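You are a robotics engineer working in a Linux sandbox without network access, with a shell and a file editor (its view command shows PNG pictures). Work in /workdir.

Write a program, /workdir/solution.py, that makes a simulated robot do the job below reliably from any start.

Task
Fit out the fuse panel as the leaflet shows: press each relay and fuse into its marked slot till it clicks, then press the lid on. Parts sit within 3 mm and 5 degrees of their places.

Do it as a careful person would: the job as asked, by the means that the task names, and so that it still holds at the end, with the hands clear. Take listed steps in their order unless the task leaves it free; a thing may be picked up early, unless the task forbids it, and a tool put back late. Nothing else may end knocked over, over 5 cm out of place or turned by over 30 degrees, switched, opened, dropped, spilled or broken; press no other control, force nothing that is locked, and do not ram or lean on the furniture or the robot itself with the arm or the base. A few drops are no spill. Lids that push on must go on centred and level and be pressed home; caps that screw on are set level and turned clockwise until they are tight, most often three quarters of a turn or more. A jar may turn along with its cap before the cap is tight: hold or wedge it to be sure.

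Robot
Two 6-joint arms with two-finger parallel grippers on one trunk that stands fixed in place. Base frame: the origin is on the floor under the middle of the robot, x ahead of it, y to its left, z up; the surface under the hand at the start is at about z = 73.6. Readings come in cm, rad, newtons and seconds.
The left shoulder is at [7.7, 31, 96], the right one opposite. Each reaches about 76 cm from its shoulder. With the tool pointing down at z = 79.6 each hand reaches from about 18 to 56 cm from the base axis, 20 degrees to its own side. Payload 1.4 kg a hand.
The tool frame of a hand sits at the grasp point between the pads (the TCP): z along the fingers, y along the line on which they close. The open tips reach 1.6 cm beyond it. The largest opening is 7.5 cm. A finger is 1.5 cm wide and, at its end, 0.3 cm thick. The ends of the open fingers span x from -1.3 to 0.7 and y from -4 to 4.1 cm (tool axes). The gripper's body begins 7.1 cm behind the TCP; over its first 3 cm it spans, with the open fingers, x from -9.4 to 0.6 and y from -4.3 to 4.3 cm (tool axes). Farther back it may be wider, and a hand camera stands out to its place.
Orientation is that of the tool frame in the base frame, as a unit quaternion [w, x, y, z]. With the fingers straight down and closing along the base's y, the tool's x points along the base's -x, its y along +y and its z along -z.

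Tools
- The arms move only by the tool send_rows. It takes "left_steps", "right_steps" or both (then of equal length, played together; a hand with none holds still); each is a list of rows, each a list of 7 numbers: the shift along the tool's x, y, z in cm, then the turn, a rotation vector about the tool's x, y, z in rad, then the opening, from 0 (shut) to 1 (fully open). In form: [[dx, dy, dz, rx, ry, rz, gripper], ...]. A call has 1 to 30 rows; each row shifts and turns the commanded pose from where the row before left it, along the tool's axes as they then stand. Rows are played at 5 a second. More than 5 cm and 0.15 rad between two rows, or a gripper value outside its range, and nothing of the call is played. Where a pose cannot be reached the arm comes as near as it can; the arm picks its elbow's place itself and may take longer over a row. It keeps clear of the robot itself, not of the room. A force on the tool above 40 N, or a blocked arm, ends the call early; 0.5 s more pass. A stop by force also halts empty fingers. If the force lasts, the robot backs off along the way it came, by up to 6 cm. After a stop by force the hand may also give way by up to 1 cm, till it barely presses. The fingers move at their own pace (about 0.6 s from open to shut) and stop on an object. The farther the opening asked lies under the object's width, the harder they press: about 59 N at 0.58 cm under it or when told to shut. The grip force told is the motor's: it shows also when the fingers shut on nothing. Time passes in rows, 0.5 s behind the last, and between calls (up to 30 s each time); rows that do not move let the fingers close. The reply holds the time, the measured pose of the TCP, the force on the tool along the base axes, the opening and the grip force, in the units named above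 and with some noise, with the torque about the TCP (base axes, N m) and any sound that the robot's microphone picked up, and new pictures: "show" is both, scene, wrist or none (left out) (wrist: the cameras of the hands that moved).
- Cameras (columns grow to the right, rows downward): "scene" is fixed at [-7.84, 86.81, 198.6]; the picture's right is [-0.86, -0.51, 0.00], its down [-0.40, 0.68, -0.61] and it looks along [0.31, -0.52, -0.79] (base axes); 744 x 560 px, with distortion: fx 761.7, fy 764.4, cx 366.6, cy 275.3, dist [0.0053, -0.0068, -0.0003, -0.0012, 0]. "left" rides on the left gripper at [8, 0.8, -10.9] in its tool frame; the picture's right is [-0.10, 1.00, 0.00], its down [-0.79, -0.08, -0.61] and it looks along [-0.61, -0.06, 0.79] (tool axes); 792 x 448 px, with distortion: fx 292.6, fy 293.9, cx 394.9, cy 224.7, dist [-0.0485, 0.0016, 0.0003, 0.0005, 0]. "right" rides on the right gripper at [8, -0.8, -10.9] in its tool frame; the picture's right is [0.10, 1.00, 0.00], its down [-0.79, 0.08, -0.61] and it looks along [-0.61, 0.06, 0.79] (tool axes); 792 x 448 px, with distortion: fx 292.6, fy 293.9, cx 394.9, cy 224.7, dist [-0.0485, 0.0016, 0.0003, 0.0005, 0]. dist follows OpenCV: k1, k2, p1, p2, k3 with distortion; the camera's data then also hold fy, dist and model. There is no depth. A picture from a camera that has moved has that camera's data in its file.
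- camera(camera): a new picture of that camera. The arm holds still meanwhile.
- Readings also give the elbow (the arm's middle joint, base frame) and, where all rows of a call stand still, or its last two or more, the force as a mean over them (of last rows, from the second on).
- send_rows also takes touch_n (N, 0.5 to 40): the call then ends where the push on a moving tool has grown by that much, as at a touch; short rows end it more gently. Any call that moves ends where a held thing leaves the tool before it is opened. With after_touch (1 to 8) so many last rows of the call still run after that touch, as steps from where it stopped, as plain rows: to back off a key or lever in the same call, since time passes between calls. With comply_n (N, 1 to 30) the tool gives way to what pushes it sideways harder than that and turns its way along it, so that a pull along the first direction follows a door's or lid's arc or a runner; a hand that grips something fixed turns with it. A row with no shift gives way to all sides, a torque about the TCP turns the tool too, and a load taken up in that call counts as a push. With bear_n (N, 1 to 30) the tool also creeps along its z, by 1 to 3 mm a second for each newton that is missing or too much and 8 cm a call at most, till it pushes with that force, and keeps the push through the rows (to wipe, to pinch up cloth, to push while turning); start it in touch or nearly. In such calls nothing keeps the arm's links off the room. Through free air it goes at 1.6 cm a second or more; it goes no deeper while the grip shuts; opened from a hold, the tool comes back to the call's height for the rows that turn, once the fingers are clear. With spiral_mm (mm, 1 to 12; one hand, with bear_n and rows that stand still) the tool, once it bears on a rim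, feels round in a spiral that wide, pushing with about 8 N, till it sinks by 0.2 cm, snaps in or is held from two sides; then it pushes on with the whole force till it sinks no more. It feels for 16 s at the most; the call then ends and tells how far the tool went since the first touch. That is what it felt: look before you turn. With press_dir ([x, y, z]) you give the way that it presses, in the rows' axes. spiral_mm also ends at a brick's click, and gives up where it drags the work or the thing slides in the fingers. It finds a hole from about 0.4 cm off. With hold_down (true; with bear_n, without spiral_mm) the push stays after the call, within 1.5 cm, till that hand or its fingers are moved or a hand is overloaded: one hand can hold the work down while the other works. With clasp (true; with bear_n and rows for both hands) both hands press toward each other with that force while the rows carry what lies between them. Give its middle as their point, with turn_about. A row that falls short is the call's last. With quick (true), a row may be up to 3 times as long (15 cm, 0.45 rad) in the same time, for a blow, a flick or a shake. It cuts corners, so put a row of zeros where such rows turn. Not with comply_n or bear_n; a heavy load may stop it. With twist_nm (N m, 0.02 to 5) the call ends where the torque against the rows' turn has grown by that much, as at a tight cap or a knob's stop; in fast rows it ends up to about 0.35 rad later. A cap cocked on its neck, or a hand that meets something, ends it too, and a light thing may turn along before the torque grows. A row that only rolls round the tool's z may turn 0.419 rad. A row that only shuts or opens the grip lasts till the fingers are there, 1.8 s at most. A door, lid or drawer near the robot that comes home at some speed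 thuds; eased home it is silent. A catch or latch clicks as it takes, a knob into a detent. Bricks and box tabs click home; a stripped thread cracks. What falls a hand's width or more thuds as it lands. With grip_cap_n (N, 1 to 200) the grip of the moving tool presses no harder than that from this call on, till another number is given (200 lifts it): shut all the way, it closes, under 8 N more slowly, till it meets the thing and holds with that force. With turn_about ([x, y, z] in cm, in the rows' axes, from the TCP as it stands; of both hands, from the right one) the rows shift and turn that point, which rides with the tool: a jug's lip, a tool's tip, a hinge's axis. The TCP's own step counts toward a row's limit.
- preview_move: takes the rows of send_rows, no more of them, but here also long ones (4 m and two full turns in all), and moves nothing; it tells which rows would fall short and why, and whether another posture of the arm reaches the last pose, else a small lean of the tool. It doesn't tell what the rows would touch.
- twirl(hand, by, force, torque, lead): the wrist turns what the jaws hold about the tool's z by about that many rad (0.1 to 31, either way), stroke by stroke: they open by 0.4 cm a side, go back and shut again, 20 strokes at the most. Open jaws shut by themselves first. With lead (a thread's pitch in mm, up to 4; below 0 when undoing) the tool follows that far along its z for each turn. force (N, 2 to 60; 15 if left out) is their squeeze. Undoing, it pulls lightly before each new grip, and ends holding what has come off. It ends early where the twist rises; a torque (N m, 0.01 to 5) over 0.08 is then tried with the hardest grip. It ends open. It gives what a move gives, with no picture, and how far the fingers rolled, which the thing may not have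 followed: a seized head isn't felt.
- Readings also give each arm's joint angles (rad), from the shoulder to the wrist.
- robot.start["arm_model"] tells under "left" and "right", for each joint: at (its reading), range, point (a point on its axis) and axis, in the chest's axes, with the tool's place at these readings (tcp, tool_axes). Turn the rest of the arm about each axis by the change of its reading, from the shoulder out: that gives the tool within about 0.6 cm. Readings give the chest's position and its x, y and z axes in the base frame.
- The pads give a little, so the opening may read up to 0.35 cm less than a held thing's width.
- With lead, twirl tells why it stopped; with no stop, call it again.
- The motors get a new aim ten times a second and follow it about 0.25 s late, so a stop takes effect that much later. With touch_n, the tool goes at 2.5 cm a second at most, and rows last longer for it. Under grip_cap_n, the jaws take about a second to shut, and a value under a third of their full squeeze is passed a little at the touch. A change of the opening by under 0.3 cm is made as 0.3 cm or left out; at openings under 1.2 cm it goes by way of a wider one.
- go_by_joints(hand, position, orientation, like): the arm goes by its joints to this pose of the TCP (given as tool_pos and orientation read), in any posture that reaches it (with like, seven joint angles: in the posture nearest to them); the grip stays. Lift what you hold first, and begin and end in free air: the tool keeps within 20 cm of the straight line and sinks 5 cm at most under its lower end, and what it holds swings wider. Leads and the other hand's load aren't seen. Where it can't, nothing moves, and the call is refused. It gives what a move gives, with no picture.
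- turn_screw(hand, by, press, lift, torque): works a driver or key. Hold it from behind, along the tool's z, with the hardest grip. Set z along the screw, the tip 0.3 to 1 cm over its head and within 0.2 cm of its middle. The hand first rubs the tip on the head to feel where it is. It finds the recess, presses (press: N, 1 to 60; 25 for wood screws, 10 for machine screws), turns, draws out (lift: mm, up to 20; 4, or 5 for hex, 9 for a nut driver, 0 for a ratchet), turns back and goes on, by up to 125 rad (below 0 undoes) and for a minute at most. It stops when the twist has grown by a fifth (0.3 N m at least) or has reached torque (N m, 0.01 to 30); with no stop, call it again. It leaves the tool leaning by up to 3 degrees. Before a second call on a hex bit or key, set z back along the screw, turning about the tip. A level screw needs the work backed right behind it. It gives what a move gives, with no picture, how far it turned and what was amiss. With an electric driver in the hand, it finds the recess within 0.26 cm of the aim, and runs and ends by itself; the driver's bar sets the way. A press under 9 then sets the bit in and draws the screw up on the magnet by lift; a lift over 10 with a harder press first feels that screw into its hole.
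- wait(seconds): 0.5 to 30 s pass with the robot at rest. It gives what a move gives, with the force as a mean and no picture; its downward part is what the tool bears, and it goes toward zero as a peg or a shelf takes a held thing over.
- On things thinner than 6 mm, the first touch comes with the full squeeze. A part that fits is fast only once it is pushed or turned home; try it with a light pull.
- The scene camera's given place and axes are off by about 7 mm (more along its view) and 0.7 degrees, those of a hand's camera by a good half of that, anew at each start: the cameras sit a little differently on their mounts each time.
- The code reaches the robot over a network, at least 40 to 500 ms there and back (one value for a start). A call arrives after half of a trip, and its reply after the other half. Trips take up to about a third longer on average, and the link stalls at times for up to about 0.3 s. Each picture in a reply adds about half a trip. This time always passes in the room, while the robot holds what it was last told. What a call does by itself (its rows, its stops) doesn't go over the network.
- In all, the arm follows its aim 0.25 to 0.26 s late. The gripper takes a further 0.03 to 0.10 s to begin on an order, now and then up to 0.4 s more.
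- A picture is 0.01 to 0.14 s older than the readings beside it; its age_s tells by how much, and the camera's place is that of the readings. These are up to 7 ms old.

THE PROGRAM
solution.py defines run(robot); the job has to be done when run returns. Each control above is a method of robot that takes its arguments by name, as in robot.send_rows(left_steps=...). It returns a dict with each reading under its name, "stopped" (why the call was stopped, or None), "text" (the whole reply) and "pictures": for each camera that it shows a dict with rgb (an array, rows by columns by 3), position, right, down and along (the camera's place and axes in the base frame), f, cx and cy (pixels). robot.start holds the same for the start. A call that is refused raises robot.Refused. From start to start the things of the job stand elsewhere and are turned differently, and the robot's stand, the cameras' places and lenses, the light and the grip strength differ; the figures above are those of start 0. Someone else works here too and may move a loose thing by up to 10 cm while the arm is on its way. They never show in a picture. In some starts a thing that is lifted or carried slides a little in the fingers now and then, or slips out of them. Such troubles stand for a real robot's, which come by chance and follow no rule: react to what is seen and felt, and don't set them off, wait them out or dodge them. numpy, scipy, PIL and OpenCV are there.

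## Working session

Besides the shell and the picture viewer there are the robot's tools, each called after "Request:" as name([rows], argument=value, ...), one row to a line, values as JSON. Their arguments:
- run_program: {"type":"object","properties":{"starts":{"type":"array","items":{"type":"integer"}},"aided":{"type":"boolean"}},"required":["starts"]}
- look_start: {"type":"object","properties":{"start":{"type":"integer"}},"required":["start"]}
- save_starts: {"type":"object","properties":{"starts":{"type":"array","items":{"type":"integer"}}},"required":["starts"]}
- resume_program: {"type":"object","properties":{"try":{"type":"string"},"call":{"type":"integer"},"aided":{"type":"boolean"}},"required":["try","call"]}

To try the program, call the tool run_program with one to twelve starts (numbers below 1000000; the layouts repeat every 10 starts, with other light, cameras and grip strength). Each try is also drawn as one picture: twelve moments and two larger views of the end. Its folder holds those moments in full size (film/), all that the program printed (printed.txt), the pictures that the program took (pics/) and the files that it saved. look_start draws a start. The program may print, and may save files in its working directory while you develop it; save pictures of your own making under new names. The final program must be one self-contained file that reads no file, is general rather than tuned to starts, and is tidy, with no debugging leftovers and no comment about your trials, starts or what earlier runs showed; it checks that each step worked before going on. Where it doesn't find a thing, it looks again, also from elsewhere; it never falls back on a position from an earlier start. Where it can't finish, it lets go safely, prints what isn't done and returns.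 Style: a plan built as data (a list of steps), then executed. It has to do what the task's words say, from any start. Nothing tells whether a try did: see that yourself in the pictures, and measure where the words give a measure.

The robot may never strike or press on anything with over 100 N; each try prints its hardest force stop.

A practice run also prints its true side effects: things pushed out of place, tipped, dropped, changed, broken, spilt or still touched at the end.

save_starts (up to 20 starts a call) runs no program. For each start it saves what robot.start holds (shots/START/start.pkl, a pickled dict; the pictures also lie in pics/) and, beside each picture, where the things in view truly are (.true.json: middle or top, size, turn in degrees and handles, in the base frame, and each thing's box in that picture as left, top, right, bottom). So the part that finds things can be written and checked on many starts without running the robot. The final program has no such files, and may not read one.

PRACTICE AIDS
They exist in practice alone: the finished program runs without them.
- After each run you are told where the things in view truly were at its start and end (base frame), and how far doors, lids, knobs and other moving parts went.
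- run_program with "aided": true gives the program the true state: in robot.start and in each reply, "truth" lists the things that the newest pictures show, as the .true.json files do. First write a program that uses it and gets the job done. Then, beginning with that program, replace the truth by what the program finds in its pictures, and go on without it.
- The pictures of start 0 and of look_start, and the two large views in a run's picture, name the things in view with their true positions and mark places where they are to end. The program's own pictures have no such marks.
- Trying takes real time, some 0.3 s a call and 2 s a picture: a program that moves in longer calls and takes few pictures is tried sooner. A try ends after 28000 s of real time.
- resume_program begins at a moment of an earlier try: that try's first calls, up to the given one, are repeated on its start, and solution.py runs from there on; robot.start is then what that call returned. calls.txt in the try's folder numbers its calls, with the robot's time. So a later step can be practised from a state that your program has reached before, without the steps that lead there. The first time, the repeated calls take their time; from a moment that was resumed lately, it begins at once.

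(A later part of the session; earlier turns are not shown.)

```bash
cd /workdir && cat src/70_spotting.py src/80_moving.py src/82_looking.py
```

```text
# ---------------------------------------------------------------- telling things in pictures

# The ranges of hue (degrees), saturation and brightness (the bench's is 1) of a thing's upper face.
PALE = (None, (-1, 0.22), (1.15, 9))
LOOKS = {
    "stand": PALE, "lid": (None, (-1, 0.45), (-1, 1.0)), "FAN": PALE, "MAIN": PALE,
    "PUMP": ((11, 27), (0.27, 0.82), (0.85, 2.6)),
    "20 A": ((42, 70), (0.27, 2), (1.3, 9)), "30 A": ((108, 142), (0.3, 2), (1.3, 9)),
    "40 A": ((18, 42), (0.27, 2), (1.6, 9)), "50 A": ((-15, 11), (0.27, 2), (1.1, 9)),
    "60 A": ((192, 232), (0.22, 2), (1.0, 9)),
}


def inside(values, bounds, softness):
    return np.clip(np.minimum(values - bounds[0], bounds[1] - values) / softness + 0.5, 0, 1)


def likeness(view, kind):
    """How much each pixel looks like the upper face of that kind of thing."""
    rgb = blur(view.rgb, 0.7)
    hue, saturation, bright = cv2.split(cv2.cvtColor(rgb, cv2.COLOR_RGB2HSV))
    hue_range, saturations, brightnesses = LOOKS[kind]
    tint = inside((hue + 60) % 360 - 60, hue_range, 5) if hue_range else inside(hues(rgb)[0], (-0.1, 0.075), 0.04)
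    return tint * inside(saturation, saturations, 0.1) * inside(bright / view.brightness, brightnesses, 0.3)


def best_rectangle(chart, half):
    """The score, centre and yaw of the rectangle that stands out most on a chart of the bench."""
    left, top, width, height = cv2.boundingRect((chart > 0.3).astype(np.uint8))
    best = 0.0, np.zeros(2), 0.0
    if width:
        radius = int((length(half) + 1) / CELL)
        points = grid(*[np.arange(-radius, radius + 1) * CELL] * 2)[:, ::-1]
        for yaw in np.arange(0, np.pi, 0.4 / length(half)):
            beyond = (np.abs(points @ rot(yaw * UP)[:2, :2]) - half).max(axis=1).reshape(2 * radius + 1, -1)
            core, ring = inside(beyond, (-99, 0), CELL), inside(beyond, (0.1, 0.7), CELL)
            scores = cv2.filter2D(chart[top:top + height, left:left + width], -1, core / core.sum() - 0.8 * ring / ring.sum(),
                                  borderType=cv2.BORDER_CONSTANT)
            _, score, _, cell = cv2.minMaxLoc(scores)
            if score > best[0]:
                best = score, MAP_ORIGIN + CELL * np.add(cell, (left, top)), yaw
    return best


def level_spread(pose, shift=1.0, turn=0.3):
    """How far a thing that lies on a level top may be off, along its own axes."""
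    up = pose[2, :3] ** 2
    return np.concatenate([0.04 + shift * (1 - up), 0.005 + turn * up])


def face_rims(view, half, local):
    """For each face of a box that shows well: points on its rim, the ways out from them, and its colour."""
    eye = inverse(local)[:3, 3]
    for axis in range(3):
        normal, u, v = np.roll(np.eye(3), -axis, axis=0)
        centre = normal * half * np.sign(eye[axis])
        ways = np.repeat([u, -u, v, -v], 9, axis=0)
        points = centre + (ways + np.cross(normal, ways) * np.tile(np.linspace(-0.8, 0.8, 9), 4)[:, None]) * half
        pixels = view.pixels(apply(local, points))
        if abs(eye[axis]) > half[axis] and min(cv2.minAreaRect(pixels.astype(np.float32))[1]) > 6:
            inner = view.pixels(apply(local, centre + 0.6 * (points - centre)))
            shown = sample(view.clear, inner) > 0
            if shown.sum() > 5:
                yield points, ways, np.tile(np.median(sample(view.rgb, inner)[shown], axis=0), (len(points), 1))


def snap(view, shape, guess, spread, reach=0.45, held=False):
    """The pose near the guess at which the body's edges lie on those in the picture, and the share of them that do."""
    rgb, state, share = blur(view.rgb, 0.6), np.zeros(7), 0.0
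    prior = np.diag(np.append(spread, 0.4) ** -2.0)
    for narrowing in (1, 0.7, 0.4, 0.2, 0):
        local = inverse(view.pose) @ nudge(guess, state[:6])
        faces = list(face_rims(view, shape.half, local))
        if not faces:
            return guess, 0.0
        points, ways, colours = (np.vstack(column) for column in zip(*faces))
        pixels = view.pixels(apply(local, points))
        along = view.pixels(apply(local, points + 0.01 * (np.abs(points) < 0.9 * shape.half))) - pixels
        across = unit(along[:, ::-1] * [1, -1])
        across *= np.sign(((view.pixels(apply(local, points + 0.01 * ways)) - pixels) * across).sum(axis=1))[:, None]
        width = max(2.0, narrowing * reach * view.lens[0, 0] / max(local[2, 3], 8))
        offsets = np.arange(-width - 2, width + 0.6, 0.5)
        profile = sample(rgb, pixels[:, None] + offsets[:, None] * across[:, None])
        own = np.exp(-(length(profile - colours[:, None]) / (14 + 0.25 * length(colours))[:, None]) ** 2)
        slope = length(profile[:, 5:] - profile[:, 3:-2])
        offsets = offsets[4:-1]
        worth = np.sqrt(slope) * own[:, :-5] * np.exp(-(offsets / width) ** 2 / 2)
        near = np.abs(offsets - offsets[worth.argmax(axis=1), None]) < 1.1
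        misses = np.average(offsets * near, axis=1, weights=near * slope ** 3 + 1e-9)
        strength = worth.max(axis=1) ** 2
        shown = sample(np.ones_like(view.clear) if held else view.clear, pixels + 1.5 * across) > 0
        trials = nudge(local, 1e-3 * np.eye(6))
        jacobian = np.column_stack([*((view.pixels(apply(trials, points)) - pixels) * across).sum(axis=-1) * 1e3, np.ones(len(points))])
        misses, step = misses - state[6], np.zeros(7)
        for tolerance in (width, width / 2, width / 3):
            weights = shown * strength / (strength + 8) / (1 + ((misses - jacobian @ step) / tolerance) ** 2) ** 2
            step = np.linalg.solve(jacobian.T * weights @ jacobian + prior, jacobian.T * weights @ misses - prior @ state)
        state += step
        share = (shown & (strength > 3) & (np.abs(misses - jacobian @ step) < 1)).sum() / max(shown.sum(), 0.7 * len(points))
    return nudge(guess, state[:6]), share


def blade_evidence(view, shape, pose):
    """How clearly blades stand out from their background where that pose would have them."""
    local = inverse(view.pose) @ pose
    body = cv2.convexHull(view.pixels(apply(local, shape.corners[0] * 1.08)).astype(np.float32))
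    contrasts, in_front = [], inverse(local)[2, 3] < -shape.half[2]
    for (centre, half), depth in product(shape.boxes[1:], (-0.6, -0.2, 0.2)):
        cut = view.pixels(apply(local, centre + half * grid([-1, 1], [-1, 1], [depth])))
        middle = cut.mean(axis=0)
        across = unit((view.pixels(apply(local, centre + half * UP)) - middle)[::-1] * [1, -1])
        width = np.abs((cut - middle) @ across).max()
        line = middle + np.outer([-width - 2, width + 2, *np.linspace(-0.8, 0.8, 5) * width], across)
        if sample(view.clear, line).all() and (in_front or cv2.pointPolygonTest(body, middle.tolist(), False) < 0):
            colours = sample(view.rgb, line).astype(float)
            contrasts.append(np.tanh(length(length(colours[2:, None] - colours[:2]).min(axis=1)) / view.brightness / 3))
    return sum(contrasts) / (len(contrasts) + 3)
# ---------------------------------------------------------------- moving about

BENCH_UNDER_CHEST = 22.0


class Mover:
    """Takes the hands from place to place, clear of everything known."""

    def __init__(self, robot):
        self.robot = robot
        chest = frame(np.transpose(robot.start["chest axes"]), robot.start["chest position"])
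        self.arms = [Arm(robot, name, chest) for name in ("left", "right")]
        self.random = np.random.default_rng(0)
        hands = [apply(arm.pose, CORNERS * 12) for arm in self.arms]
        self.bench = Bench(chest[2, 3] - BENCH_UNDER_CHEST, chest, hands)
        self.parking = {arm: self.drawn_in(arm, arm.joints[0]) for arm in self.arms}

    def drawn_in(self, arm, swing):
        place = arm.kin.base * [1, 1, 0] + 19 * heading(swing) + (self.bench.level + 28) * UP
        return arm.kin.solve(frame(tool_axes(swing, 0.0), place))

    def choose_parking(self):
        """An idle arm waits as far out to its side as there is room."""
        obstacles = self.bench.without()
        for arm, swing in product(self.arms, np.arange(-0.3, 1.2, 0.15)):
            posture = self.drawn_in(arm, swing * np.sign(arm.kin.base[1]))
            centres, radii = arm.balls(posture, FULL_OPENING)
            if (obstacles.distance(centres) - radii).min() > 2:
                self.parking[arm] = posture

    def partner(self, arm):
        return self.arms[arm is self.arms[0]]

    def partner_balls(self, arm, parked=True):
        other = self.partner(arm)
        posture = self.parking[other] if parked else other.posture
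        centres, radii = other.balls(posture, other.opening)
        hand = apply(other.kin.forward(posture), [[0, 0, -2], [-4.4, 0, -8], [7, 0, -11.5]])
        return np.vstack([hand, centres[radii > 3.5]]), np.append([6, 7.5, 4], radii[radii > 3.5]) + 2

    def park(self, arm):
        if np.abs(arm.posture - self.parking[arm]).max() > 0.1:
            self.travel(arm, self.parking[arm], alone=False)

    def route(self, arm, goal, obstacles):
        """Postures that lead to the goal: up, across by way of a free posture, and down."""
        kin, start = arm.kin, arm.posture
        other = self.partner_balls(arm, parked=False)
        ends = kin.forward(np.array([start, goal]))
        lifted = kin.solve(raised(ends[:, None], np.array([0, 3, 6, 10, 15, 22])))
        first, last = np.repeat(lifted[0], 6, axis=0), np.tile(lifted[1], (6, 1))
        best = (np.inf, np.inf, None)
        for spread in (0, 0.15, 0.15, 0.3, 0.3, 0.3, 0.3, 0.5, 0.5, 0.5, 0.5, 0.5, 0.7, 0.7, 0.7, 0.7):
            middle = (first + last) / 2 + spread * self.random.normal(size=first.shape)
            inner = [kin.within(posture, 0.12) for posture in (first, middle, last)]
            corners = np.array(np.broadcast_arrays(start, *inner, goal))
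            way = np.vstack([np.linspace(a, b, n) for a, b, n in zip(corners, corners[1:], (6, 16, 16, 6))])
            tool = kin.forward(way)
            centres, radii = arm.balls(way, arm.width)
            room = np.minimum(obstacles.clearance(arm, way, max(arm.width, arm.opening), other),
                              (centres[..., 2] - radii).min(axis=-1) - self.bench.level)
            cost = np.abs(np.diff(corners, axis=0) * [1.5, 1.5, 1, 1, 1, 0.7]).max(axis=-1).sum(axis=0)
            if arm.load:
                load = apply(tool @ arm.hold, arm.load.shape.points)
                gaps = [obstacles.distance(load), obstacles.trunk_distance(load), load[..., 2] - self.bench.level]
                room = np.minimum(room, np.min(gaps, axis=(0, -1)))
                cost += 3 * (look_up(self.bench.inland, tool[..., :3, 3]) < 6).mean(axis=0)
            moved = [length(centres - centres[end]).min(axis=-1) for end in (0, -1)]
            wanted = np.minimum(np.minimum(room[0] + 0.25 * moved[0], room[-1] + 0.25 * moved[1]) - 0.2, 2.5)
            lack = np.maximum(wanted - room, 0).max(axis=0)
            cost += 4 * lack + 20 * np.maximum(np.minimum(wanted, 0.8) - room, 0).max(axis=0)
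            choice = cost.argmin()
            if cost[choice] < best[0]:
                best = cost[choice], lack[choice], corners[1:, choice]
            if best[1] < 0.3:
                break
        if best[1] > 2:
            raise Setback(f"the {arm.name} arm has no free way")
        return best[2]

    def travel(self, arm, goal, beside=None, alone=True, **options):
        if alone:
            self.park(self.partner(arm))
        postures = self.route(arm, goal, self.bench.without(arm.load, beside))
        arm.follow(arm.reading_at(postures), **options)
# ---------------------------------------------------------------- looking

SIGHTING_NOISE = np.array([0.04, 0.04, 0.06, 0.0016, 0.0016, 0.0016])
PANEL_MARKS = grid(np.linspace(-5.5, 5.5, 5), np.linspace(-10, 10, 7), [0])


class Observer(Mover):
    """Finds the things on the bench, and learns the arms' errors from pictures of the panel."""

    def __init__(self, robot):
        super().__init__(robot)
        self.views = [arm.look() for arm in self.arms]
        self.open_view = dict(zip(self.arms, self.views))
        self.layout = LEAFLET
        self.marks = PanelPrint(self.layout)
        self.panel = None

    def look_from(self, arm, posture, alone=True):
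        arm.opening = FULL_OPENING
        self.travel(arm, posture, alone=alone, still=1, show="wrist")
        return arm.look()

    def find_panel(self):
        for lean, yaws in ((0.7, (-0.7, 0.0, 0.7)), (0.35, (1.1, 0.35, -0.35, -1.1)), (0.9, (-0.9, -0.2, 0.2, 0.9))):
            for arm, yaw in product(self.arms, yaws):
                pose = frame(tool_axes(yaw, lean))
                wrist = arm.kin.base + 24 * heading(arm.kin.rest[0]) + 24 * UP
                posture = arm.kin.solve(shifted(pose, wrist - apply(pose, arm.kin.wrist)))
                if arm.kin.margin(posture) > 0.05 and abs(yaw - posture[0]) < 1.3:
                    self.views.append(self.look_from(arm, posture, alone=False))
            if self.spot_panel():
                return self.take_in([], 70)
        raise Setback("the panel is not in sight")

    def spot_panel(self):
        for offset in (0, 3, -3, 6, -6):
            guesses = [(score, pose, view) for view in self.views
                       for score, pose in self.marks.find(view, self.bench.level + PANEL_HEIGHT + offset)]
            for _, pose, view in sorted(guesses, key=lambda guess: -guess[0])[:4]:
                if self.sight(view, pose, 12):
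                    self.panel = Thing("panel", PANEL, pose)
                    self.bench.things.append(self.panel)
                    self.calibrate()
                    return True
        return False

    def sight(self, view, pose, reach):
        """Measures the panel's pose in the view's camera, if enough of it shows within reach pixels of the guess."""
        local, view.sighting = inverse(view.pose) @ pose, None
        if sample(view.clear, view.pixels(apply(local, PANEL_MARKS))).mean() > 0.6:
            local = self.marks.search(view, local, reach) if reach else local
            local, share, information = self.marks.align(view, local, view.clear)
            if share > 0.7 and (not reach or sample(view.clear, view.pixels(apply(local, PANEL_MARKS))).mean() > 0.84):
                spread = np.linalg.inv(information + 1e-3 * np.eye(6)) + np.diag(SIGHTING_NOISE ** 2)
                view.sighting = local, np.linalg.inv(np.linalg.cholesky(spread))
        return view.sighting is not None

    def take_in(self, views, reach):
        """Adds views to the calibration and the chart. Sightings that disagree with the rest are made again."""
        self.views += views
        for view in self.views:
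            if not view.sighting:
                self.sight(view, self.panel.pose, reach)
        self.calibrate()
        for view in self.views:
            if not view.sighting or length((view.pose @ view.sighting[0])[:3, 3] - self.panel.place) > 0.5:
                self.sight(view, self.panel.pose, 0)
        self.calibrate()
        self.bench.chart(self.views)

    def calibrate(self):
        """Finds the arms' errors and the panel's pose that agree best with all sightings."""
        groups = []
        for arm in self.arms:
            seen = [(view.joints, view.trail, *view.sighting) for view in self.views if view.arm is arm and view.sighting]
            groups.append([np.array(column) for column in zip(*seen)])

        def misfit(values):
            terms = [values[4:]]
            for arm, group, errors in zip(self.arms, groups, USUAL_ERRORS + values[4:].reshape(2, -1) * ERROR_SPREAD):
                if group:
                    joints, trail, local, weight = group
                    off = difference(level_pose(values[3], values[:3]), arm.camera(joints, trail, errors) @ local)
                    off = (weight @ off[..., None])[..., 0]
                    terms.append((off / (1 + (off ** 2).sum(axis=1, keepdims=True) / 25) ** 0.4).ravel())
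            return np.concatenate(terms)

        first = np.concatenate([self.panel.place, rotvec(self.panel.pose)[2:],
                                *((arm.errors - USUAL_ERRORS) / ERROR_SPREAD for arm in self.arms)])
        values = least_squares(misfit, first, x_scale="jac", max_nfev=40).x
        self.panel.pose = level_pose(values[3], values[:3])
        self.bench.level = values[2] - PANEL_HEIGHT
        for arm, errors in zip(self.arms, USUAL_ERRORS + values[4:].reshape(2, -1) * ERROR_SPREAD):
            arm.adopt(errors)
        for view in self.views:
            view.correct()

    def vantages(self, arm, heights, count=5000):
        """Postures of all sorts that keep the hand well clear, at the given heights over the bench."""
        draw = self.random.uniform
        swing = draw(-2.1, 2.1, count)
        place = arm.kin.base * [1, 1, 0] + draw(10, 62, (count, 1)) * heading(swing)
        pose = frame(tool_axes(swing + draw(-1.9, 1.9, count), draw(-0.8, 1.0, count)), place)
        pose = raised(pose @ frame(rot(np.outer(draw(-0.25, 0.25, count), [1, 0, 0]))), self.bench.level + draw(*heights, count))
        postures = arm.kin.solve(pose)
        postures = postures[arm.kin.margin(postures) > 0.16]
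        return postures[self.bench.without().clearance(arm, postures, FULL_OPENING, self.partner_balls(arm)) > 3.5]

    def visibility(self, arm, postures, points):
        """How many pixels a level square cm at each point would get, and how steeply it would be seen."""
        view, cameras = self.open_view[arm], arm.kin.forward(postures) @ arm.mount
        local = apply(inverse(cameras), points)
        shown = sample(cv2.erode(view.clear, np.ones((15, 15)), borderValue=0), view.pixels(local)) * (local[..., 2] > 8)
        rays = cameras[:, None, :3, 3] - points
        plate = apply(self.bench.chest, PLATE_CENTRE) + PLATE_HALF * UP
        crossing = points + rays * (plate[2] - points[:, 2:]) / rays[..., 2:]
        shown = shown * np.any(np.abs(crossing - plate)[..., :2] > PLATE_HALF[:2], axis=-1)
        steep = rays[..., 2] / length(rays)
        return shown * steep * (view.lens[0, 0] / length(rays)) ** 2, steep

    def visit(self, stops):
        """Takes a picture at each (arm, posture), always going on to the nearest."""
        stops, views = list(stops), []
        while stops:
            last = views[-1].arm if views else None
            ways = [np.abs(posture - arm.posture).max() + 9 * (arm is not last) for arm, posture in stops]
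            arm, posture = stops.pop(int(np.argmin(ways)))
            try:
                views.append(self.look_from(arm, posture))
            except Setback:
                continue
        return views

    def scan(self, points, count, heights=(20, 36)):
        """Pictures that together show the points from above and from different sides."""
        stops, worth, eyes = [], [], []
        for arm in self.arms:
            postures = self.vantages(arm, heights)[:500]
            if len(postures):
                density, steep = self.visibility(arm, postures, points)
                stops += [(arm, posture) for posture in postures]
                worth.append(np.sqrt(np.minimum(density / 120, 1)) * steep)
                eyes.append(apply(arm.kin.forward(postures), arm.mount[:3, 3]))
        if not stops:
            raise Setback("there is no room to look around")
        worth, eyes, need, chosen = np.vstack(worth), np.vstack(eyes), np.ones(len(points)), []
        for _ in range(count):
            best = np.argmax(worth ** 2 @ need)
            chosen.append(stops[best])
            need *= 1 - 0.85 * worth[best] ** 2
            worth *= np.minimum(length(eyes - eyes[best]) / 14, 1)[:, None]
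        return self.visit(chosen)

    def bench_points(self):
        points = apply(self.panel.pose, grid(np.arange(-32, 25, 4), np.arange(-60, 61, 4), [-PANEL_HEIGHT]))
        return points[look_up(self.bench.top, points)]

    def survey(self):
        self.take_in(self.scan(self.bench_points(), 9), 40)
        self.choose_parking()

    def learn_errors(self):
        """Looks at the panel from those postures that tell the most about each arm."""
        stops = []
        for arm in self.arms:
            postures = self.vantages(arm, (9, 26), 20000)
            density = self.visibility(arm, postures, apply(self.panel.pose, PANEL_MARKS))[0]
            worth = np.minimum(density.mean(axis=1) / 130, 1) * ((density > 0).mean(axis=1) > 0.8)
            order = np.argsort(-worth)[:300]
            postures, worth = postures[order], worth[order]
            seen = [inverse(arm.camera(postures, 0, arm.errors + errors)) @ self.panel.pose
                    for errors in np.vstack([0 * ERROR_SPREAD, 0.01 * np.diag(ERROR_SPREAD)])]
            slopes = np.stack([difference(seen[0], other) * 100 / SIGHTING_NOISE for other in seen[1:]], axis=-1)
            gains = np.swapaxes(slopes, 1, 2) @ slopes * worth[:, None, None] ** 3
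            known = np.eye(len(ERROR_SPREAD))
            for _ in range(9):
                best = np.linalg.slogdet(known + gains)[1].argmax()
                known = known + gains[best]
                gains[best] = 0
                stops.append((arm, postures[best]))
        self.take_in(self.visit(stops), 40)
```

```bash
cd /workdir && cat src/84_finding.py src/86_planning.py
```

```text
# ---------------------------------------------------------------- finding things

GOOD_MATCH = 0.4


def best_views(views, place, count=5):
    def worth(view):
        ray = view.pose[:3, 3] - place
        shown = sample(view.clear, view.project(place + CORNERS * [2, 2, 1])).mean()
        return shown ** 3 * ray[2] ** 2 / length(ray) ** 4

    return [view for view in sorted(views, key=worth, reverse=True)[:count] if worth(view) > 0]


@dataclass
class Match:
    """How well the colour fits, how well everything does, and how clear it is which way the blades point."""

    colour: float
    overall: float
    clarity: float
    pose: np.ndarray


class Finder(Observer):
    """Keeps track of where the loose things are."""

    def spot(self, thing, views, area, rest):
        """The best match for the thing, resting in that way, within an area of the bench."""
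        shape = thing.shape
        half = np.abs(rest[:3, :3]) @ shape.half
        score, centre, yaw = best_rectangle(self.bench.overlay(views, thing.kind, rest[2, 3] + half[2]) * area, half[:2])
        ground = level_pose(yaw, [*centre, self.bench.level])
        views = best_views(views, (ground @ rest)[:3, 3])
        turns = level_pose(np.arange(0, 4, 1 if shape is RELAY else 2) * np.pi / 2) @ rest
        evidence, steps, shares = np.zeros(len(turns)), [np.zeros(6)], [0.05]
        for view in views:
            pose, share = snap(view, shape, ground @ rest, level_spread(rest))
            steps.append(difference(ground, pose @ inverse(rest)) * [1, 1, 0, 0, 0, 1])
            shares.append(share)
            evidence += [share * blade_evidence(view, shape, pose @ inverse(rest) @ turn) for turn in turns]
        pose = nudge(ground, np.average(steps, axis=0, weights=np.square(shares))) @ turns[evidence.argmax()]
        agreement = sum(snap(view, shape, pose, level_spread(pose, 0, 0), 0.2)[1] for view in views) / max(len(views), 1)
        second, first = np.sort(evidence)[-2:] / (sum(shares) + 0.5)
        return Match(score, score + agreement + first, first - second, pose)

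    def vacant(self, thing):
        """Where on the bench no other known thing is."""
        others = self.bench.heights([other for other in self.bench.things if other not in (thing, self.panel)])
        small = thing.shape in (FUSE, RELAY)
        return (self.bench.inland > 0) & (others + small * self.bench.fixed == 0) & (self.bench.heights([self.panel]) < 2)

    def take_stock(self):
        stock = [("stand", shape) for shape in STANDS] + [("lid", LID)]
        stock += [(kind, FUSE) for row in self.layout[1:] for kind in row] + [(kind, RELAY) for kind in self.layout[0]]
        self.bench.things = [self.panel]
        for kind, shape in stock:
            thing = Thing(kind, shape, self.panel.pose)
            for wider in (False, True):
                if wider:
                    self.survey()
                match = self.spot(thing, self.views, self.vacant(thing), shape.rests[0])
                if match.colour > GOOD_MATCH:
                    thing.pose, thing.lost = match.pose, shape in (FUSE, RELAY) and match.clarity < 0.08
                    self.bench.things.append(thing)
                    break
            if shape is LID:
                self.bench.chart(self.views)
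        pale = [thing for thing in self.bench.things if thing.kind in ("FAN", "MAIN")]
        for thing, kind in zip(sorted(pale, key=self.whiteness), sorted(thing.kind for thing in pale)):
            thing.kind = kind
        self.views = []

    def whiteness(self, thing):
        top = thing.place + grid([-0.6, 0, 0.6], [-0.6, 0, 0.6], [1.4])
        colours = [np.median(sample(view.rgb, view.project(top)), axis=0) / view.brightness
                   for view in best_views(self.views, thing.place)]
        return np.median([green * ((red + 0.1) / (blue + 0.1)) ** 4 for red, green, blue in colours])

    def hidden(self, thing, eye):
        """The share of the thing's body that other things hide from there."""
        rays = np.linspace(apply(thing.pose, 0.8 * thing.shape.corners[0]), eye, 60)
        heights = look_up(self.bench.heights([other for other in self.bench.things if other is not thing]), rays)
        return np.any(rays[..., 2] < self.bench.level + heights, axis=0).mean()

    def confirm(self, thing, view, reach=0.8):
        """Corrects the thing's pose from a close picture."""
        if self.hidden(thing, view.pose[:3, 3]) > 0.3:
            return
        pose, share = snap(view, thing.shape, thing.pose, level_spread(thing.pose), reach)
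        plain = benchness(view.rgb) * (view.rgb[..., 1] < 1.4 * view.brightness)
        bare = sample(plain, view.project(apply(pose, 0.6 * thing.shape.corners[0]))).mean()
        if share < 0.3 + min(bare, 0.3):
            thing.lost = True
            raise Setback(f"the {thing.kind} is not where it was")
        rest = thing.shape.rests[thing.rest]
        ground = thing.pose @ inverse(rest)
        thing.pose = nudge(ground, difference(ground, pose @ inverse(rest)) * [1, 1, 0, 0, 0, 1]) @ rest

    def search(self, thing):
        """Looks for a thing round its last place, then all over the bench."""
        around = thing.place * [1, 1, 0] + grid(np.arange(-12, 13, 3), np.arange(-12, 13, 3), [self.bench.level])
        near = fill_hull(blank_map(), cells(around + length(thing.shape.half) * np.sign(around - thing.place)), 1) > 0
        views = []
        for points, count, area in ((around, 3, near), (self.bench_points(), 8, self.bench.top)):
            views += self.scan(points, count, (12, 30))
            area = area & self.vacant(thing)
            matches = [self.spot(thing, views, area, rest) for rest in thing.shape.rests]
            match = max(matches, key=lambda match: match.overall + 0.15 * (match is matches[thing.rest]))
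            if match.colour > GOOD_MATCH + 0.1:
                thing.pose, thing.lost = match.pose, False
                return
        raise Setback(f"the {thing.kind} is not in sight")
# ---------------------------------------------------------------- planning

HOVER = 5.0
FINGER_ROOM = 1.4
TIP_CORNERS = np.array([[0.7, 0, 1.6], [-0.8, 0, 1.6]])
HALF_TURNS = level_pose(np.array([0, np.pi]))


def grasps(shape):
    """The tool poses, in the thing's frame, by which it may be held."""
    pitches = np.radians([12, 24, 34, 43, 53, 65, 78, 90, 102, 115, 127, 137])
    yaws = np.arange(0, 4, 1 if shape is RELAY else 2) * np.pi / 2
    yaw, pitch = grid(yaws, [*-pitches, 0, *pitches]).T
    axes = tool_axes(yaw, pitch)
    if shape is FUSE:
        tips = heading(yaw) * (np.sign(pitch) * (0.4 - 0.75 * np.abs(np.cos(pitch))))[:, None]
        return frame(axes, tips - axes @ TIP_CORNERS.mean(axis=0))
    return frame(axes, shape.boxes[1, 0] - 1.4 * axes[..., 2] if shape is LID else -axes[..., 2])


def grip_width(shape):
    return 2 * shape.boxes[1 if shape is LID else 0, 1, 1]


@dataclass
class Move:
    """The arm takes the thing by that tool pose in its frame, and brings it to the goal pose."""

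    cost: float
    action: str = ""
    thing: Thing = None
    arm: Arm = None
    grasp: np.ndarray = None
    goal: np.ndarray = None


class Planner(Finder):
    """Chooses how to take a thing, and where to put it down on its way."""

    def __init__(self, robot):
        super().__init__(robot)
        self.failed = {arm: [] for arm in self.arms}

    def effort(self, tools, obstacles, opening, hover=HOVER):
        """How awkward the tool poses are for each arm (last axis); infinite where they cannot be taken."""
        costs = np.full((len(tools), 2), np.inf)
        for side, arm in enumerate(self.arms):
            postures = arm.kin.solve(raised(tools[:, None], np.array([0, hover])))
            margins, other = arm.kin.margin(postures).min(axis=1), self.partner_balls(arm)
            reached = np.flatnonzero(margins > 0.05)
            for first in range(0, len(reached), 500):
                some = reached[first:first + 500]
                centres, radii = arm.balls(postures[some, 0], opening)
                above = (centres[..., 2] - radii - 0.5 * (radii > 1.5)).min(axis=1) > self.bench.level - 0.1
                room = obstacles.clearance(arm, postures[some], opening, other).min(axis=1)
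                cost = 0.08 / margins[some] + 0.3 / np.maximum(room + 0.25, 0.01)
                cost += sum(2 * np.exp(-length(postures[some, 0] - bad) ** 2 / 0.05) for bad in self.failed[arm])
                costs[some, side] = np.where(above & (room > -0.1), cost, np.inf)
        return costs

    def grasp_effort(self, shape, poses, obstacles, room=FINGER_ROOM):
        """The effort for each pose of the thing, each grasp and each arm."""
        holds = grasps(shape)
        up = poses[:, None, 2:3, :3] @ holds[:, :3, :3]
        pose, grasp = np.nonzero((np.abs(up[..., 0, 1]) < 0.1) & (up[..., 0, 2] < -0.4) & (up[..., 0, 0] < 0.7))
        costs = np.full((len(poses), len(holds), 2), np.inf, np.float32)
        costs[pose, grasp] = self.effort(poses[pose] @ holds[grasp], obstacles, grip_width(shape) + room)
        return costs

    def free_spots(self, thing, obstacles, count=22):
        """Places with room to spare, spread over the reach of the arms."""
        radius = length(thing.shape.points).max()
        spots = grid(np.arange(-10, 62, 2), np.arange(-86, 86, 2), [self.bench.level])
        reach = np.min([length((spots - arm.kin.base)[:, :2]) for arm in self.arms], axis=0)
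        room = np.minimum(look_up(obstacles.flat, spots)[:, 0], look_up(self.bench.inland, spots) - 4) - radius
        spots, room = (values[(room > 2) & (reach < 54)] for values in (spots, room))
        chosen, apart = [], np.full(len(spots), 99.0)
        for _ in range(min(count, len(spots))):
            chosen.append(np.argmax(apart * np.minimum(room, 6)))
            apart = np.minimum(apart, length(spots - spots[chosen[-1]]))
        return spots[chosen]

    def may_be_tilted(self, thing, obstacles):
        points = apply(thing.pose, thing.shape.points)
        return look_up(obstacles.flat, points)[:, 0].min() < 0.3 or points[:, 2].min() > self.bench.level + 0.5

    def plan_carry(self, thing, seat, direct=True):
        """The first move on the easiest way to the seat, over any number of regrasps."""
        shape, obstacles = thing.shape, self.bench.without(thing)
        taking = self.grasp_effort(shape, thing.pose[None], obstacles)[0]
        if np.isinf(taking.min()):
            return Move(np.inf)
        seats = seat @ HALF_TURNS
        fitting = 2 * self.grasp_effort(shape, seats, obstacles, 0.3)
        tilted = self.may_be_tilted(thing, obstacles)
        totals = [taking + fitting + (np.inf if tilted or not direct else 0)]
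        stops = seats[:0]
        if totals[0].min() > 2.5:
            spots = self.free_spots(thing, obstacles)
            spot, turn, rest = grid(range(len(spots)), range(16), range(len(shape.rests))).astype(int).T
            stops = level_pose((turn + spot / len(spots)) * np.pi / 8, spots[spot]) @ shape.rests[rest]
            handling = self.grasp_effort(shape, stops, obstacles)
            detour = 1.5 + 0.004 * (length(spots - thing.place) + length(spots - seat[:3, 3]))[spot]
            to_go = fitting.min(axis=0)
            for _ in range(4):
                by_stop = handling + ((handling + to_go).min(axis=(1, 2)) + detour)[:, None, None]
                to_go = np.minimum(to_go, by_stop.min(axis=0, initial=np.inf))
            by_stop[tilted & (rest != thing.rest)] = np.inf
            totals.append(taking + by_stop)
        totals = np.concatenate(totals)
        goal, grasp, side = np.unravel_index(totals.argmin(), totals.shape)
        return Move(totals.min(), "fit" if goal < 2 else "carry", thing, self.arms[side], grasps(shape)[grasp],
                    np.concatenate([seats, stops])[goal])

    def way_home(self, thing, obstacles):
        """A chart of how far the thing has to be dragged, round the others, to be within easy reach."""
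        points = MAP_ORIGIN + 2 * CELL * np.stack(np.meshgrid(*(np.arange(size // 2) for size in MAP_SIZE)), axis=-1)
        reach = np.min([length(points - arm.kin.base[:2]) for arm in self.arms], axis=0)
        room, inland = obstacles.flat[::2, ::2, 0], self.bench.inland[::2, ::2]
        toll = (0.5 + 1.5 * (room < 2) + 6 * (room < 1.2) + 9 * (inland == 0) + np.clip(reach - 66, 0, 9) / 6).astype(np.float32)
        way = np.where((reach < 50) & (room > 4) & (inland > 12), 0, 999).astype(np.float32)
        for step in range(120):
            kernel = cv2.getStructuringElement(cv2.MORPH_CROSS if step % 2 else cv2.MORPH_RECT, (3, 3))
            way = np.minimum(way, cv2.erode(way, kernel) + toll * (1 if step % 2 else 1.4))
        return cv2.resize(way, MAP_SIZE)

    def plan_drag(self, thing):
        """A push of the fingertips on the thing's top that slides it toward where it can be grasped."""
        obstacles = self.bench.without(thing)
        yaws = np.arange(0, 2 * np.pi, 0.13)
        yaw, lean, roll = np.vstack([grid(yaws, np.arange(-0.6, 0.9, 0.1), [0]),
                                     grid(yaws, np.arange(0.5, 1.35, 0.1), [-1.9, -1.2, -0.6, 0.6, 1.2, 1.9])]).T
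        axes = tool_axes(yaw, lean) @ rot(np.outer(roll, UP))
        tips = np.swapaxes(axes @ TIP_CORNERS.T, 1, 2)
        lowest = np.average(tips, axis=1, weights=np.broadcast_to(np.exp(-10 * tips[..., 2:]), tips.shape))
        top = np.append(thing.place[:2], apply(thing.pose, thing.shape.corners[0])[:, 2].max())
        tools = frame(axes, top - lowest + 0.3 * np.abs(axes[:, 2, 1:2]) * UP)
        starting = self.effort(tools, obstacles, 0.9, 3) + 0.3 * (roll != 0)[:, None]
        options = np.argwhere(np.isfinite(starting))
        if not len(options):
            return Move(np.inf)
        options = options[np.argsort(starting[tuple(options.T)] + self.random.uniform(0, 1, len(options)))[:40]]

        distance, direction, turn = grid([1, 2.5, 4.5, 7, 10, 14], np.arange(24) * np.pi / 12, [0, -0.45, 0.45, -0.9, 0.9]).T
        shares = np.linspace(0, 1, 12)[:, None]
        slides = level_pose(shares * turn, top + (shares * distance)[..., None] * heading(direction)) @ frame(origin=-top)
        swept = apply(slides @ thing.pose, thing.shape.points)
        room = np.minimum(look_up(obstacles.flat[..., 0], swept), look_up(self.bench.inland, swept))
        crowding = np.maximum(0.5 - room, 0).mean(axis=-1)
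        free = crowding.max(axis=0) <= crowding[0] + 0.02
        slides, distance, turn = slides[-1, free], distance[free], turn[free]
        ends, way = slides @ thing.pose, self.way_home(thing, obstacles)
        gain = look_up(way, thing.place) - look_up(way, ends[:, :3, 3])
        after = self.grasp_effort(thing.shape, ends, obstacles).min(axis=(1, 2))
        after = np.minimum(2 * after, np.where(gain > 1, 8, np.inf)) - 0.1 * np.minimum(gain, 30) + 0.03 * distance + np.abs(turn)
        best = Move(np.inf)
        for tool, side in options:
            usable = np.flatnonzero(np.isfinite(after) & ((turn == 0) | (roll[tool] == 0)))
            usable = usable[np.argsort(after[usable])[:60]]
            costs = 5 + starting[tool, side] + after[usable] + self.effort(slides[usable] @ tools[tool], obstacles, 0.9, 3)[:, side]
            halfway = nudge(tools[tool], difference(tools[tool], slides[usable] @ tools[tool]) / 2) if len(usable) else slides[:0]
            costs[np.isinf(self.effort(halfway, obstacles, 0.9, 0)[:, side])] = np.inf
            if costs.min(initial=np.inf) < best.cost:
                best = Move(costs.min(), "drag", thing, self.arms[side], inverse(thing.pose) @ tools[tool], ends[usable[costs.argmin()]])
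        return best
```

```bash
cd /workdir && cat src/90_handling.py src/94_fitting.py
```

```text
# ---------------------------------------------------------------- handling


class Handler(Planner):
    """Picks things up, puts them down and drags them."""

    def approach(self, move, opening, hover):
        arm, thing = move.arm, move.thing
        arm.opening = opening
        self.travel(arm, arm.kin.solve(raised(thing.pose @ move.grasp, hover)), still=1, show="wrist")
        self.confirm(thing, arm.look())

    def settle(self, arm, pose, tolerance, tries=3):
        """Corrects the tool's place till it is within the tolerance along each of its axes."""
        for _ in range(tries):
            if np.all(np.abs(difference(pose, arm.pose)[:3]) < tolerance):
                break
            arm.slide(pose, 0.3)

    def rise(self, arm, height=HOVER):
        heights = np.linspace(height, 1, 5)
        reached = arm.kin.margin(arm.kin.solve(raised(arm.pose, heights))) > 0.02
        arm.slide(raised(arm.pose, heights[reached.argmax()]))

    def pick(self, move):
        arm, thing, width = move.arm, move.thing, grip_width(move.thing.shape)
        self.approach(move, width + FINGER_ROOM, HOVER)
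        arm.slide(raised(thing.pose @ move.grasp, 1.4), still=1, show="wrist")
        self.confirm(thing, arm.look(), 0.45)
        self.settle(arm, thing.pose @ move.grasp, [0.17, 0.25, 0.2])
        if length(difference(thing.pose @ move.grasp, arm.pose)[:3]) > 0.6:
            thing.lost = True
            raise Setback(f"something keeps the fingers from the {thing.kind}")
        off = difference(move.grasp, inverse(thing.pose) @ arm.pose)
        arm.set_opening(0, show="wrist")
        if not -0.4 < arm.width - width < 0.08:
            thing.lost = True
            raise Setback(f"the fingers missed the {thing.kind}")
        view, guess = arm.look(), inverse(nudge(move.grasp, off * [1, 0, 1, 0, 1, 0]))
        pose, _ = snap(view, thing.shape, view.tool @ guess, level_spread(thing.pose, 0.15, 0.01), 0.3, held=True)
        arm.load, arm.hold = thing, inverse(view.tool) @ pose
        self.rise(arm)

    def check_hold(self, arm, view):
        """Follows a slide of the held thing between the pads."""
        shape, closing = arm.load.shape, arm.hold[1, :3] ** 2
        if arm.width < grip_width(shape) - 0.5:
            raise Setback(f"the {arm.load.kind} has left the fingers")
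        spread = np.concatenate([0.3 - 0.25 * closing, 0.01 + 0.05 * closing])
        pose, share = snap(view, shape, view.tool @ arm.hold, spread, 0.5, held=True)
        moved = length(view.project(pose[:3, 3]) - view.project((view.tool @ arm.hold)[:3, 3]))
        if share > 0.6 and moved > 3:
            arm.hold = inverse(view.tool) @ pose

    def bring(self, arm, pose, hover):
        """Carries the held thing to over that pose, and gives the view from there."""
        self.travel(arm, arm.kin.solve(raised(pose @ inverse(arm.hold), hover)), still=1, show="wrist")
        view = arm.look()
        self.check_hold(arm, view)
        return view

    def let_go(self, arm, room=FINGER_ROOM):
        arm.load = None
        arm.set_opening(arm.width + room)
        self.rise(arm)

    def put_down(self, arm, pose):
        thing = arm.load
        self.bring(arm, pose, 3)
        tool = pose @ inverse(arm.hold)
        arm.slide(raised(tool, 0.4))
        arm.ramp((arm.pushing(tool, -1.5 * UP, arm.hold[:3, 3]), 4))
        thing.pose = shifted(pose, ((arm.pose @ arm.hold)[:3, 3] - pose[:3, 3]) * [1, 1, 0])
        self.let_go(arm)

    def carry(self, move):
        self.pick(move)
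        self.put_down(move.arm, move.goal)

    def drag(self, move):
        """The fingertips bear on the thing behind its middle, so that it does not tip over its leading edge."""
        arm, thing = move.arm, move.thing
        self.approach(move, 1.2 if abs((thing.pose @ move.grasp)[2, 1]) < 0.1 else 0.0, 3)
        step, pull = difference(thing.pose, move.goal), unit(move.goal[:3, 3] - thing.place)
        outward = unit((thing.place - arm.kin.base) * [1, 1, 0])
        shares = np.linspace(0, 1, 4 + int(2 * length(step[:3]) + 12 * length(step[3:])))
        tools = shifted(nudge(thing.pose, np.outer(shares, step)) @ move.grasp, 0.25 * outward - 0.35 * pull)
        self.settle(arm, raised(tools[0], 0.4), 0.2)
        arm.slide(raised(tools[0], -0.1))
        arm.ramp((arm.pushing(tools[0], -3 * UP), 3), *((arm.pushing(tool, pull - 3 * UP), 1) for tool in tools),
                 (arm.pushing(tools[-1], -3 * UP), 2), (arm.pushing(tools[-1], -2 * UP), 1))
        thing.pose = shifted(move.goal, (arm.pose - tools[-1])[:3, 3] * [1, 1, 0])
        self.rise(arm, 3.5)
        arm.set_opening(FULL_OPENING - 2, show="wrist")
        self.confirm(thing, arm.look())
# ---------------------------------------------------------------- fitting


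class Fitter(Handler):
    """Presses parts into their slots and the lid onto the panel."""

    def seen_seat(self, arm, view, seat):
        """The seat as the hand's own camera places it."""
        clear = view.clear.copy()
        boxes = [apply(thing.pose, thing.shape.corners[0] * 1.1) for thing in self.bench.things if thing.fitted]
        for box in (*boxes, *apply(view.tool @ arm.hold, arm.load.shape.corners + 0.1 * CORNERS)):
            fill_hull(clear, view.project(box), 0)
        local, share, information = self.marks.align(view, inverse(view.pose) @ self.panel.pose, clear)
        prior = np.diag(np.array([0.3, 0.3, 0.2, 0.005, 0.005, 0.005]) ** -2)
        off = np.linalg.solve(information + prior, information @ difference(self.panel.pose, view.pose @ local))
        self.dbg = share, off, difference(self.panel.pose, view.pose @ local)
        if share < 0.5 or length(off[:3]) > 1.2:
            return seat
        return nudge(self.panel.pose, off) @ inverse(self.panel.pose) @ seat

    def rub(self, arm, seat, shifts):
        """Slides the held thing about on the mouth of its seat. Gives its pose if it has sunk in, and what was heard."""
        point = apply(arm.hold, arm.load.shape.points[:, 2].min() * UP)
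        mouth = raised(seat, SEAT_DEPTH) @ inverse(arm.hold)
        self.settle(arm, raised(mouth, 0.4), [0.2, 0.1, 0.2], 2)
        tools = shifted(mouth, shifts @ seat[:3, :2].T)
        postures = arm.kin.solve(tools)
        leads = JOINT_SLACK * np.clip(np.diff(postures, axis=0, prepend=postures[:1]) / 0.0015, -1, 1)
        resting = arm.pushing(mouth, -2.5 * UP, point)
        heard = arm.ramp((resting, 3), *((arm.pushing(tool, -2.5 * UP, point) + lead, 1) for tool, lead in zip(tools, leads)), (resting, 2))
        seat = shifted(seat, (apply(arm.pose_under(-2.5 * UP, point), point) - apply(mouth, point)) * [1, 1, 0])
        return seat, heard

    def bear_down(self, arm, seat, force):
        """Pushes the held thing toward the seat; gives how far it still is above it, and what was heard."""
        point = arm.hold[:3, 3]
        heard = arm.ramp((arm.pushing(raised(seat, 0.6 * (force > 6)) @ inverse(arm.hold), -force * UP, point), 3))
        return apply(arm.pose_under(-force * UP, point), point)[2] - seat[2, 3], heard

    def press_home(self, arm, seat):
        """Feels for the way in, then pushes harder and harder till it clicks."""
        lid, beats = arm.load.shape is LID, np.arange(1, 25)
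        zigzag = np.transpose([0.36 * np.sin(beats * np.pi / 12), 0.24 * np.sin(beats * np.pi / 3) * np.minimum(1, (25 - beats) / 6)])
        stir = np.sqrt(np.sin(np.pi * beats / 24.01))[:, None] * heading(1.05 * beats)[:, :2]
        for shifts in (0.5 * stir, 0.8 * stir, 1.1 * stir) if lid else (zigzag, 0.35 * stir, -1.5 * zigzag):
            place, heard = self.rub(arm, seat, shifts)
            for force in (8, 13, 18, 23, 27):
                if "snap" in heard:
                    break
                height, heard = self.bear_down(arm, place, force)
                if height > SEAT_DEPTH - (0.6 if lid else 0.15) or height < -0.9:
                    break
            self.bear_down(arm, place, 4)
            if "snap" in heard:
                return self.bear_down(arm, place, 0.5)
        raise Setback(f"the {arm.load.kind} does not click home")

    def fit(self, move):
        arm, thing, seat = move.arm, move.thing, move.goal
        self.pick(move)
        view = self.bring(arm, seat, HOVER)
        self.press_home(arm, seat if thing.shape is LID else self.seen_seat(arm, view, seat))
        thing.pose, thing.fitted = seat, True
        self.let_go(arm, 0.6)
```

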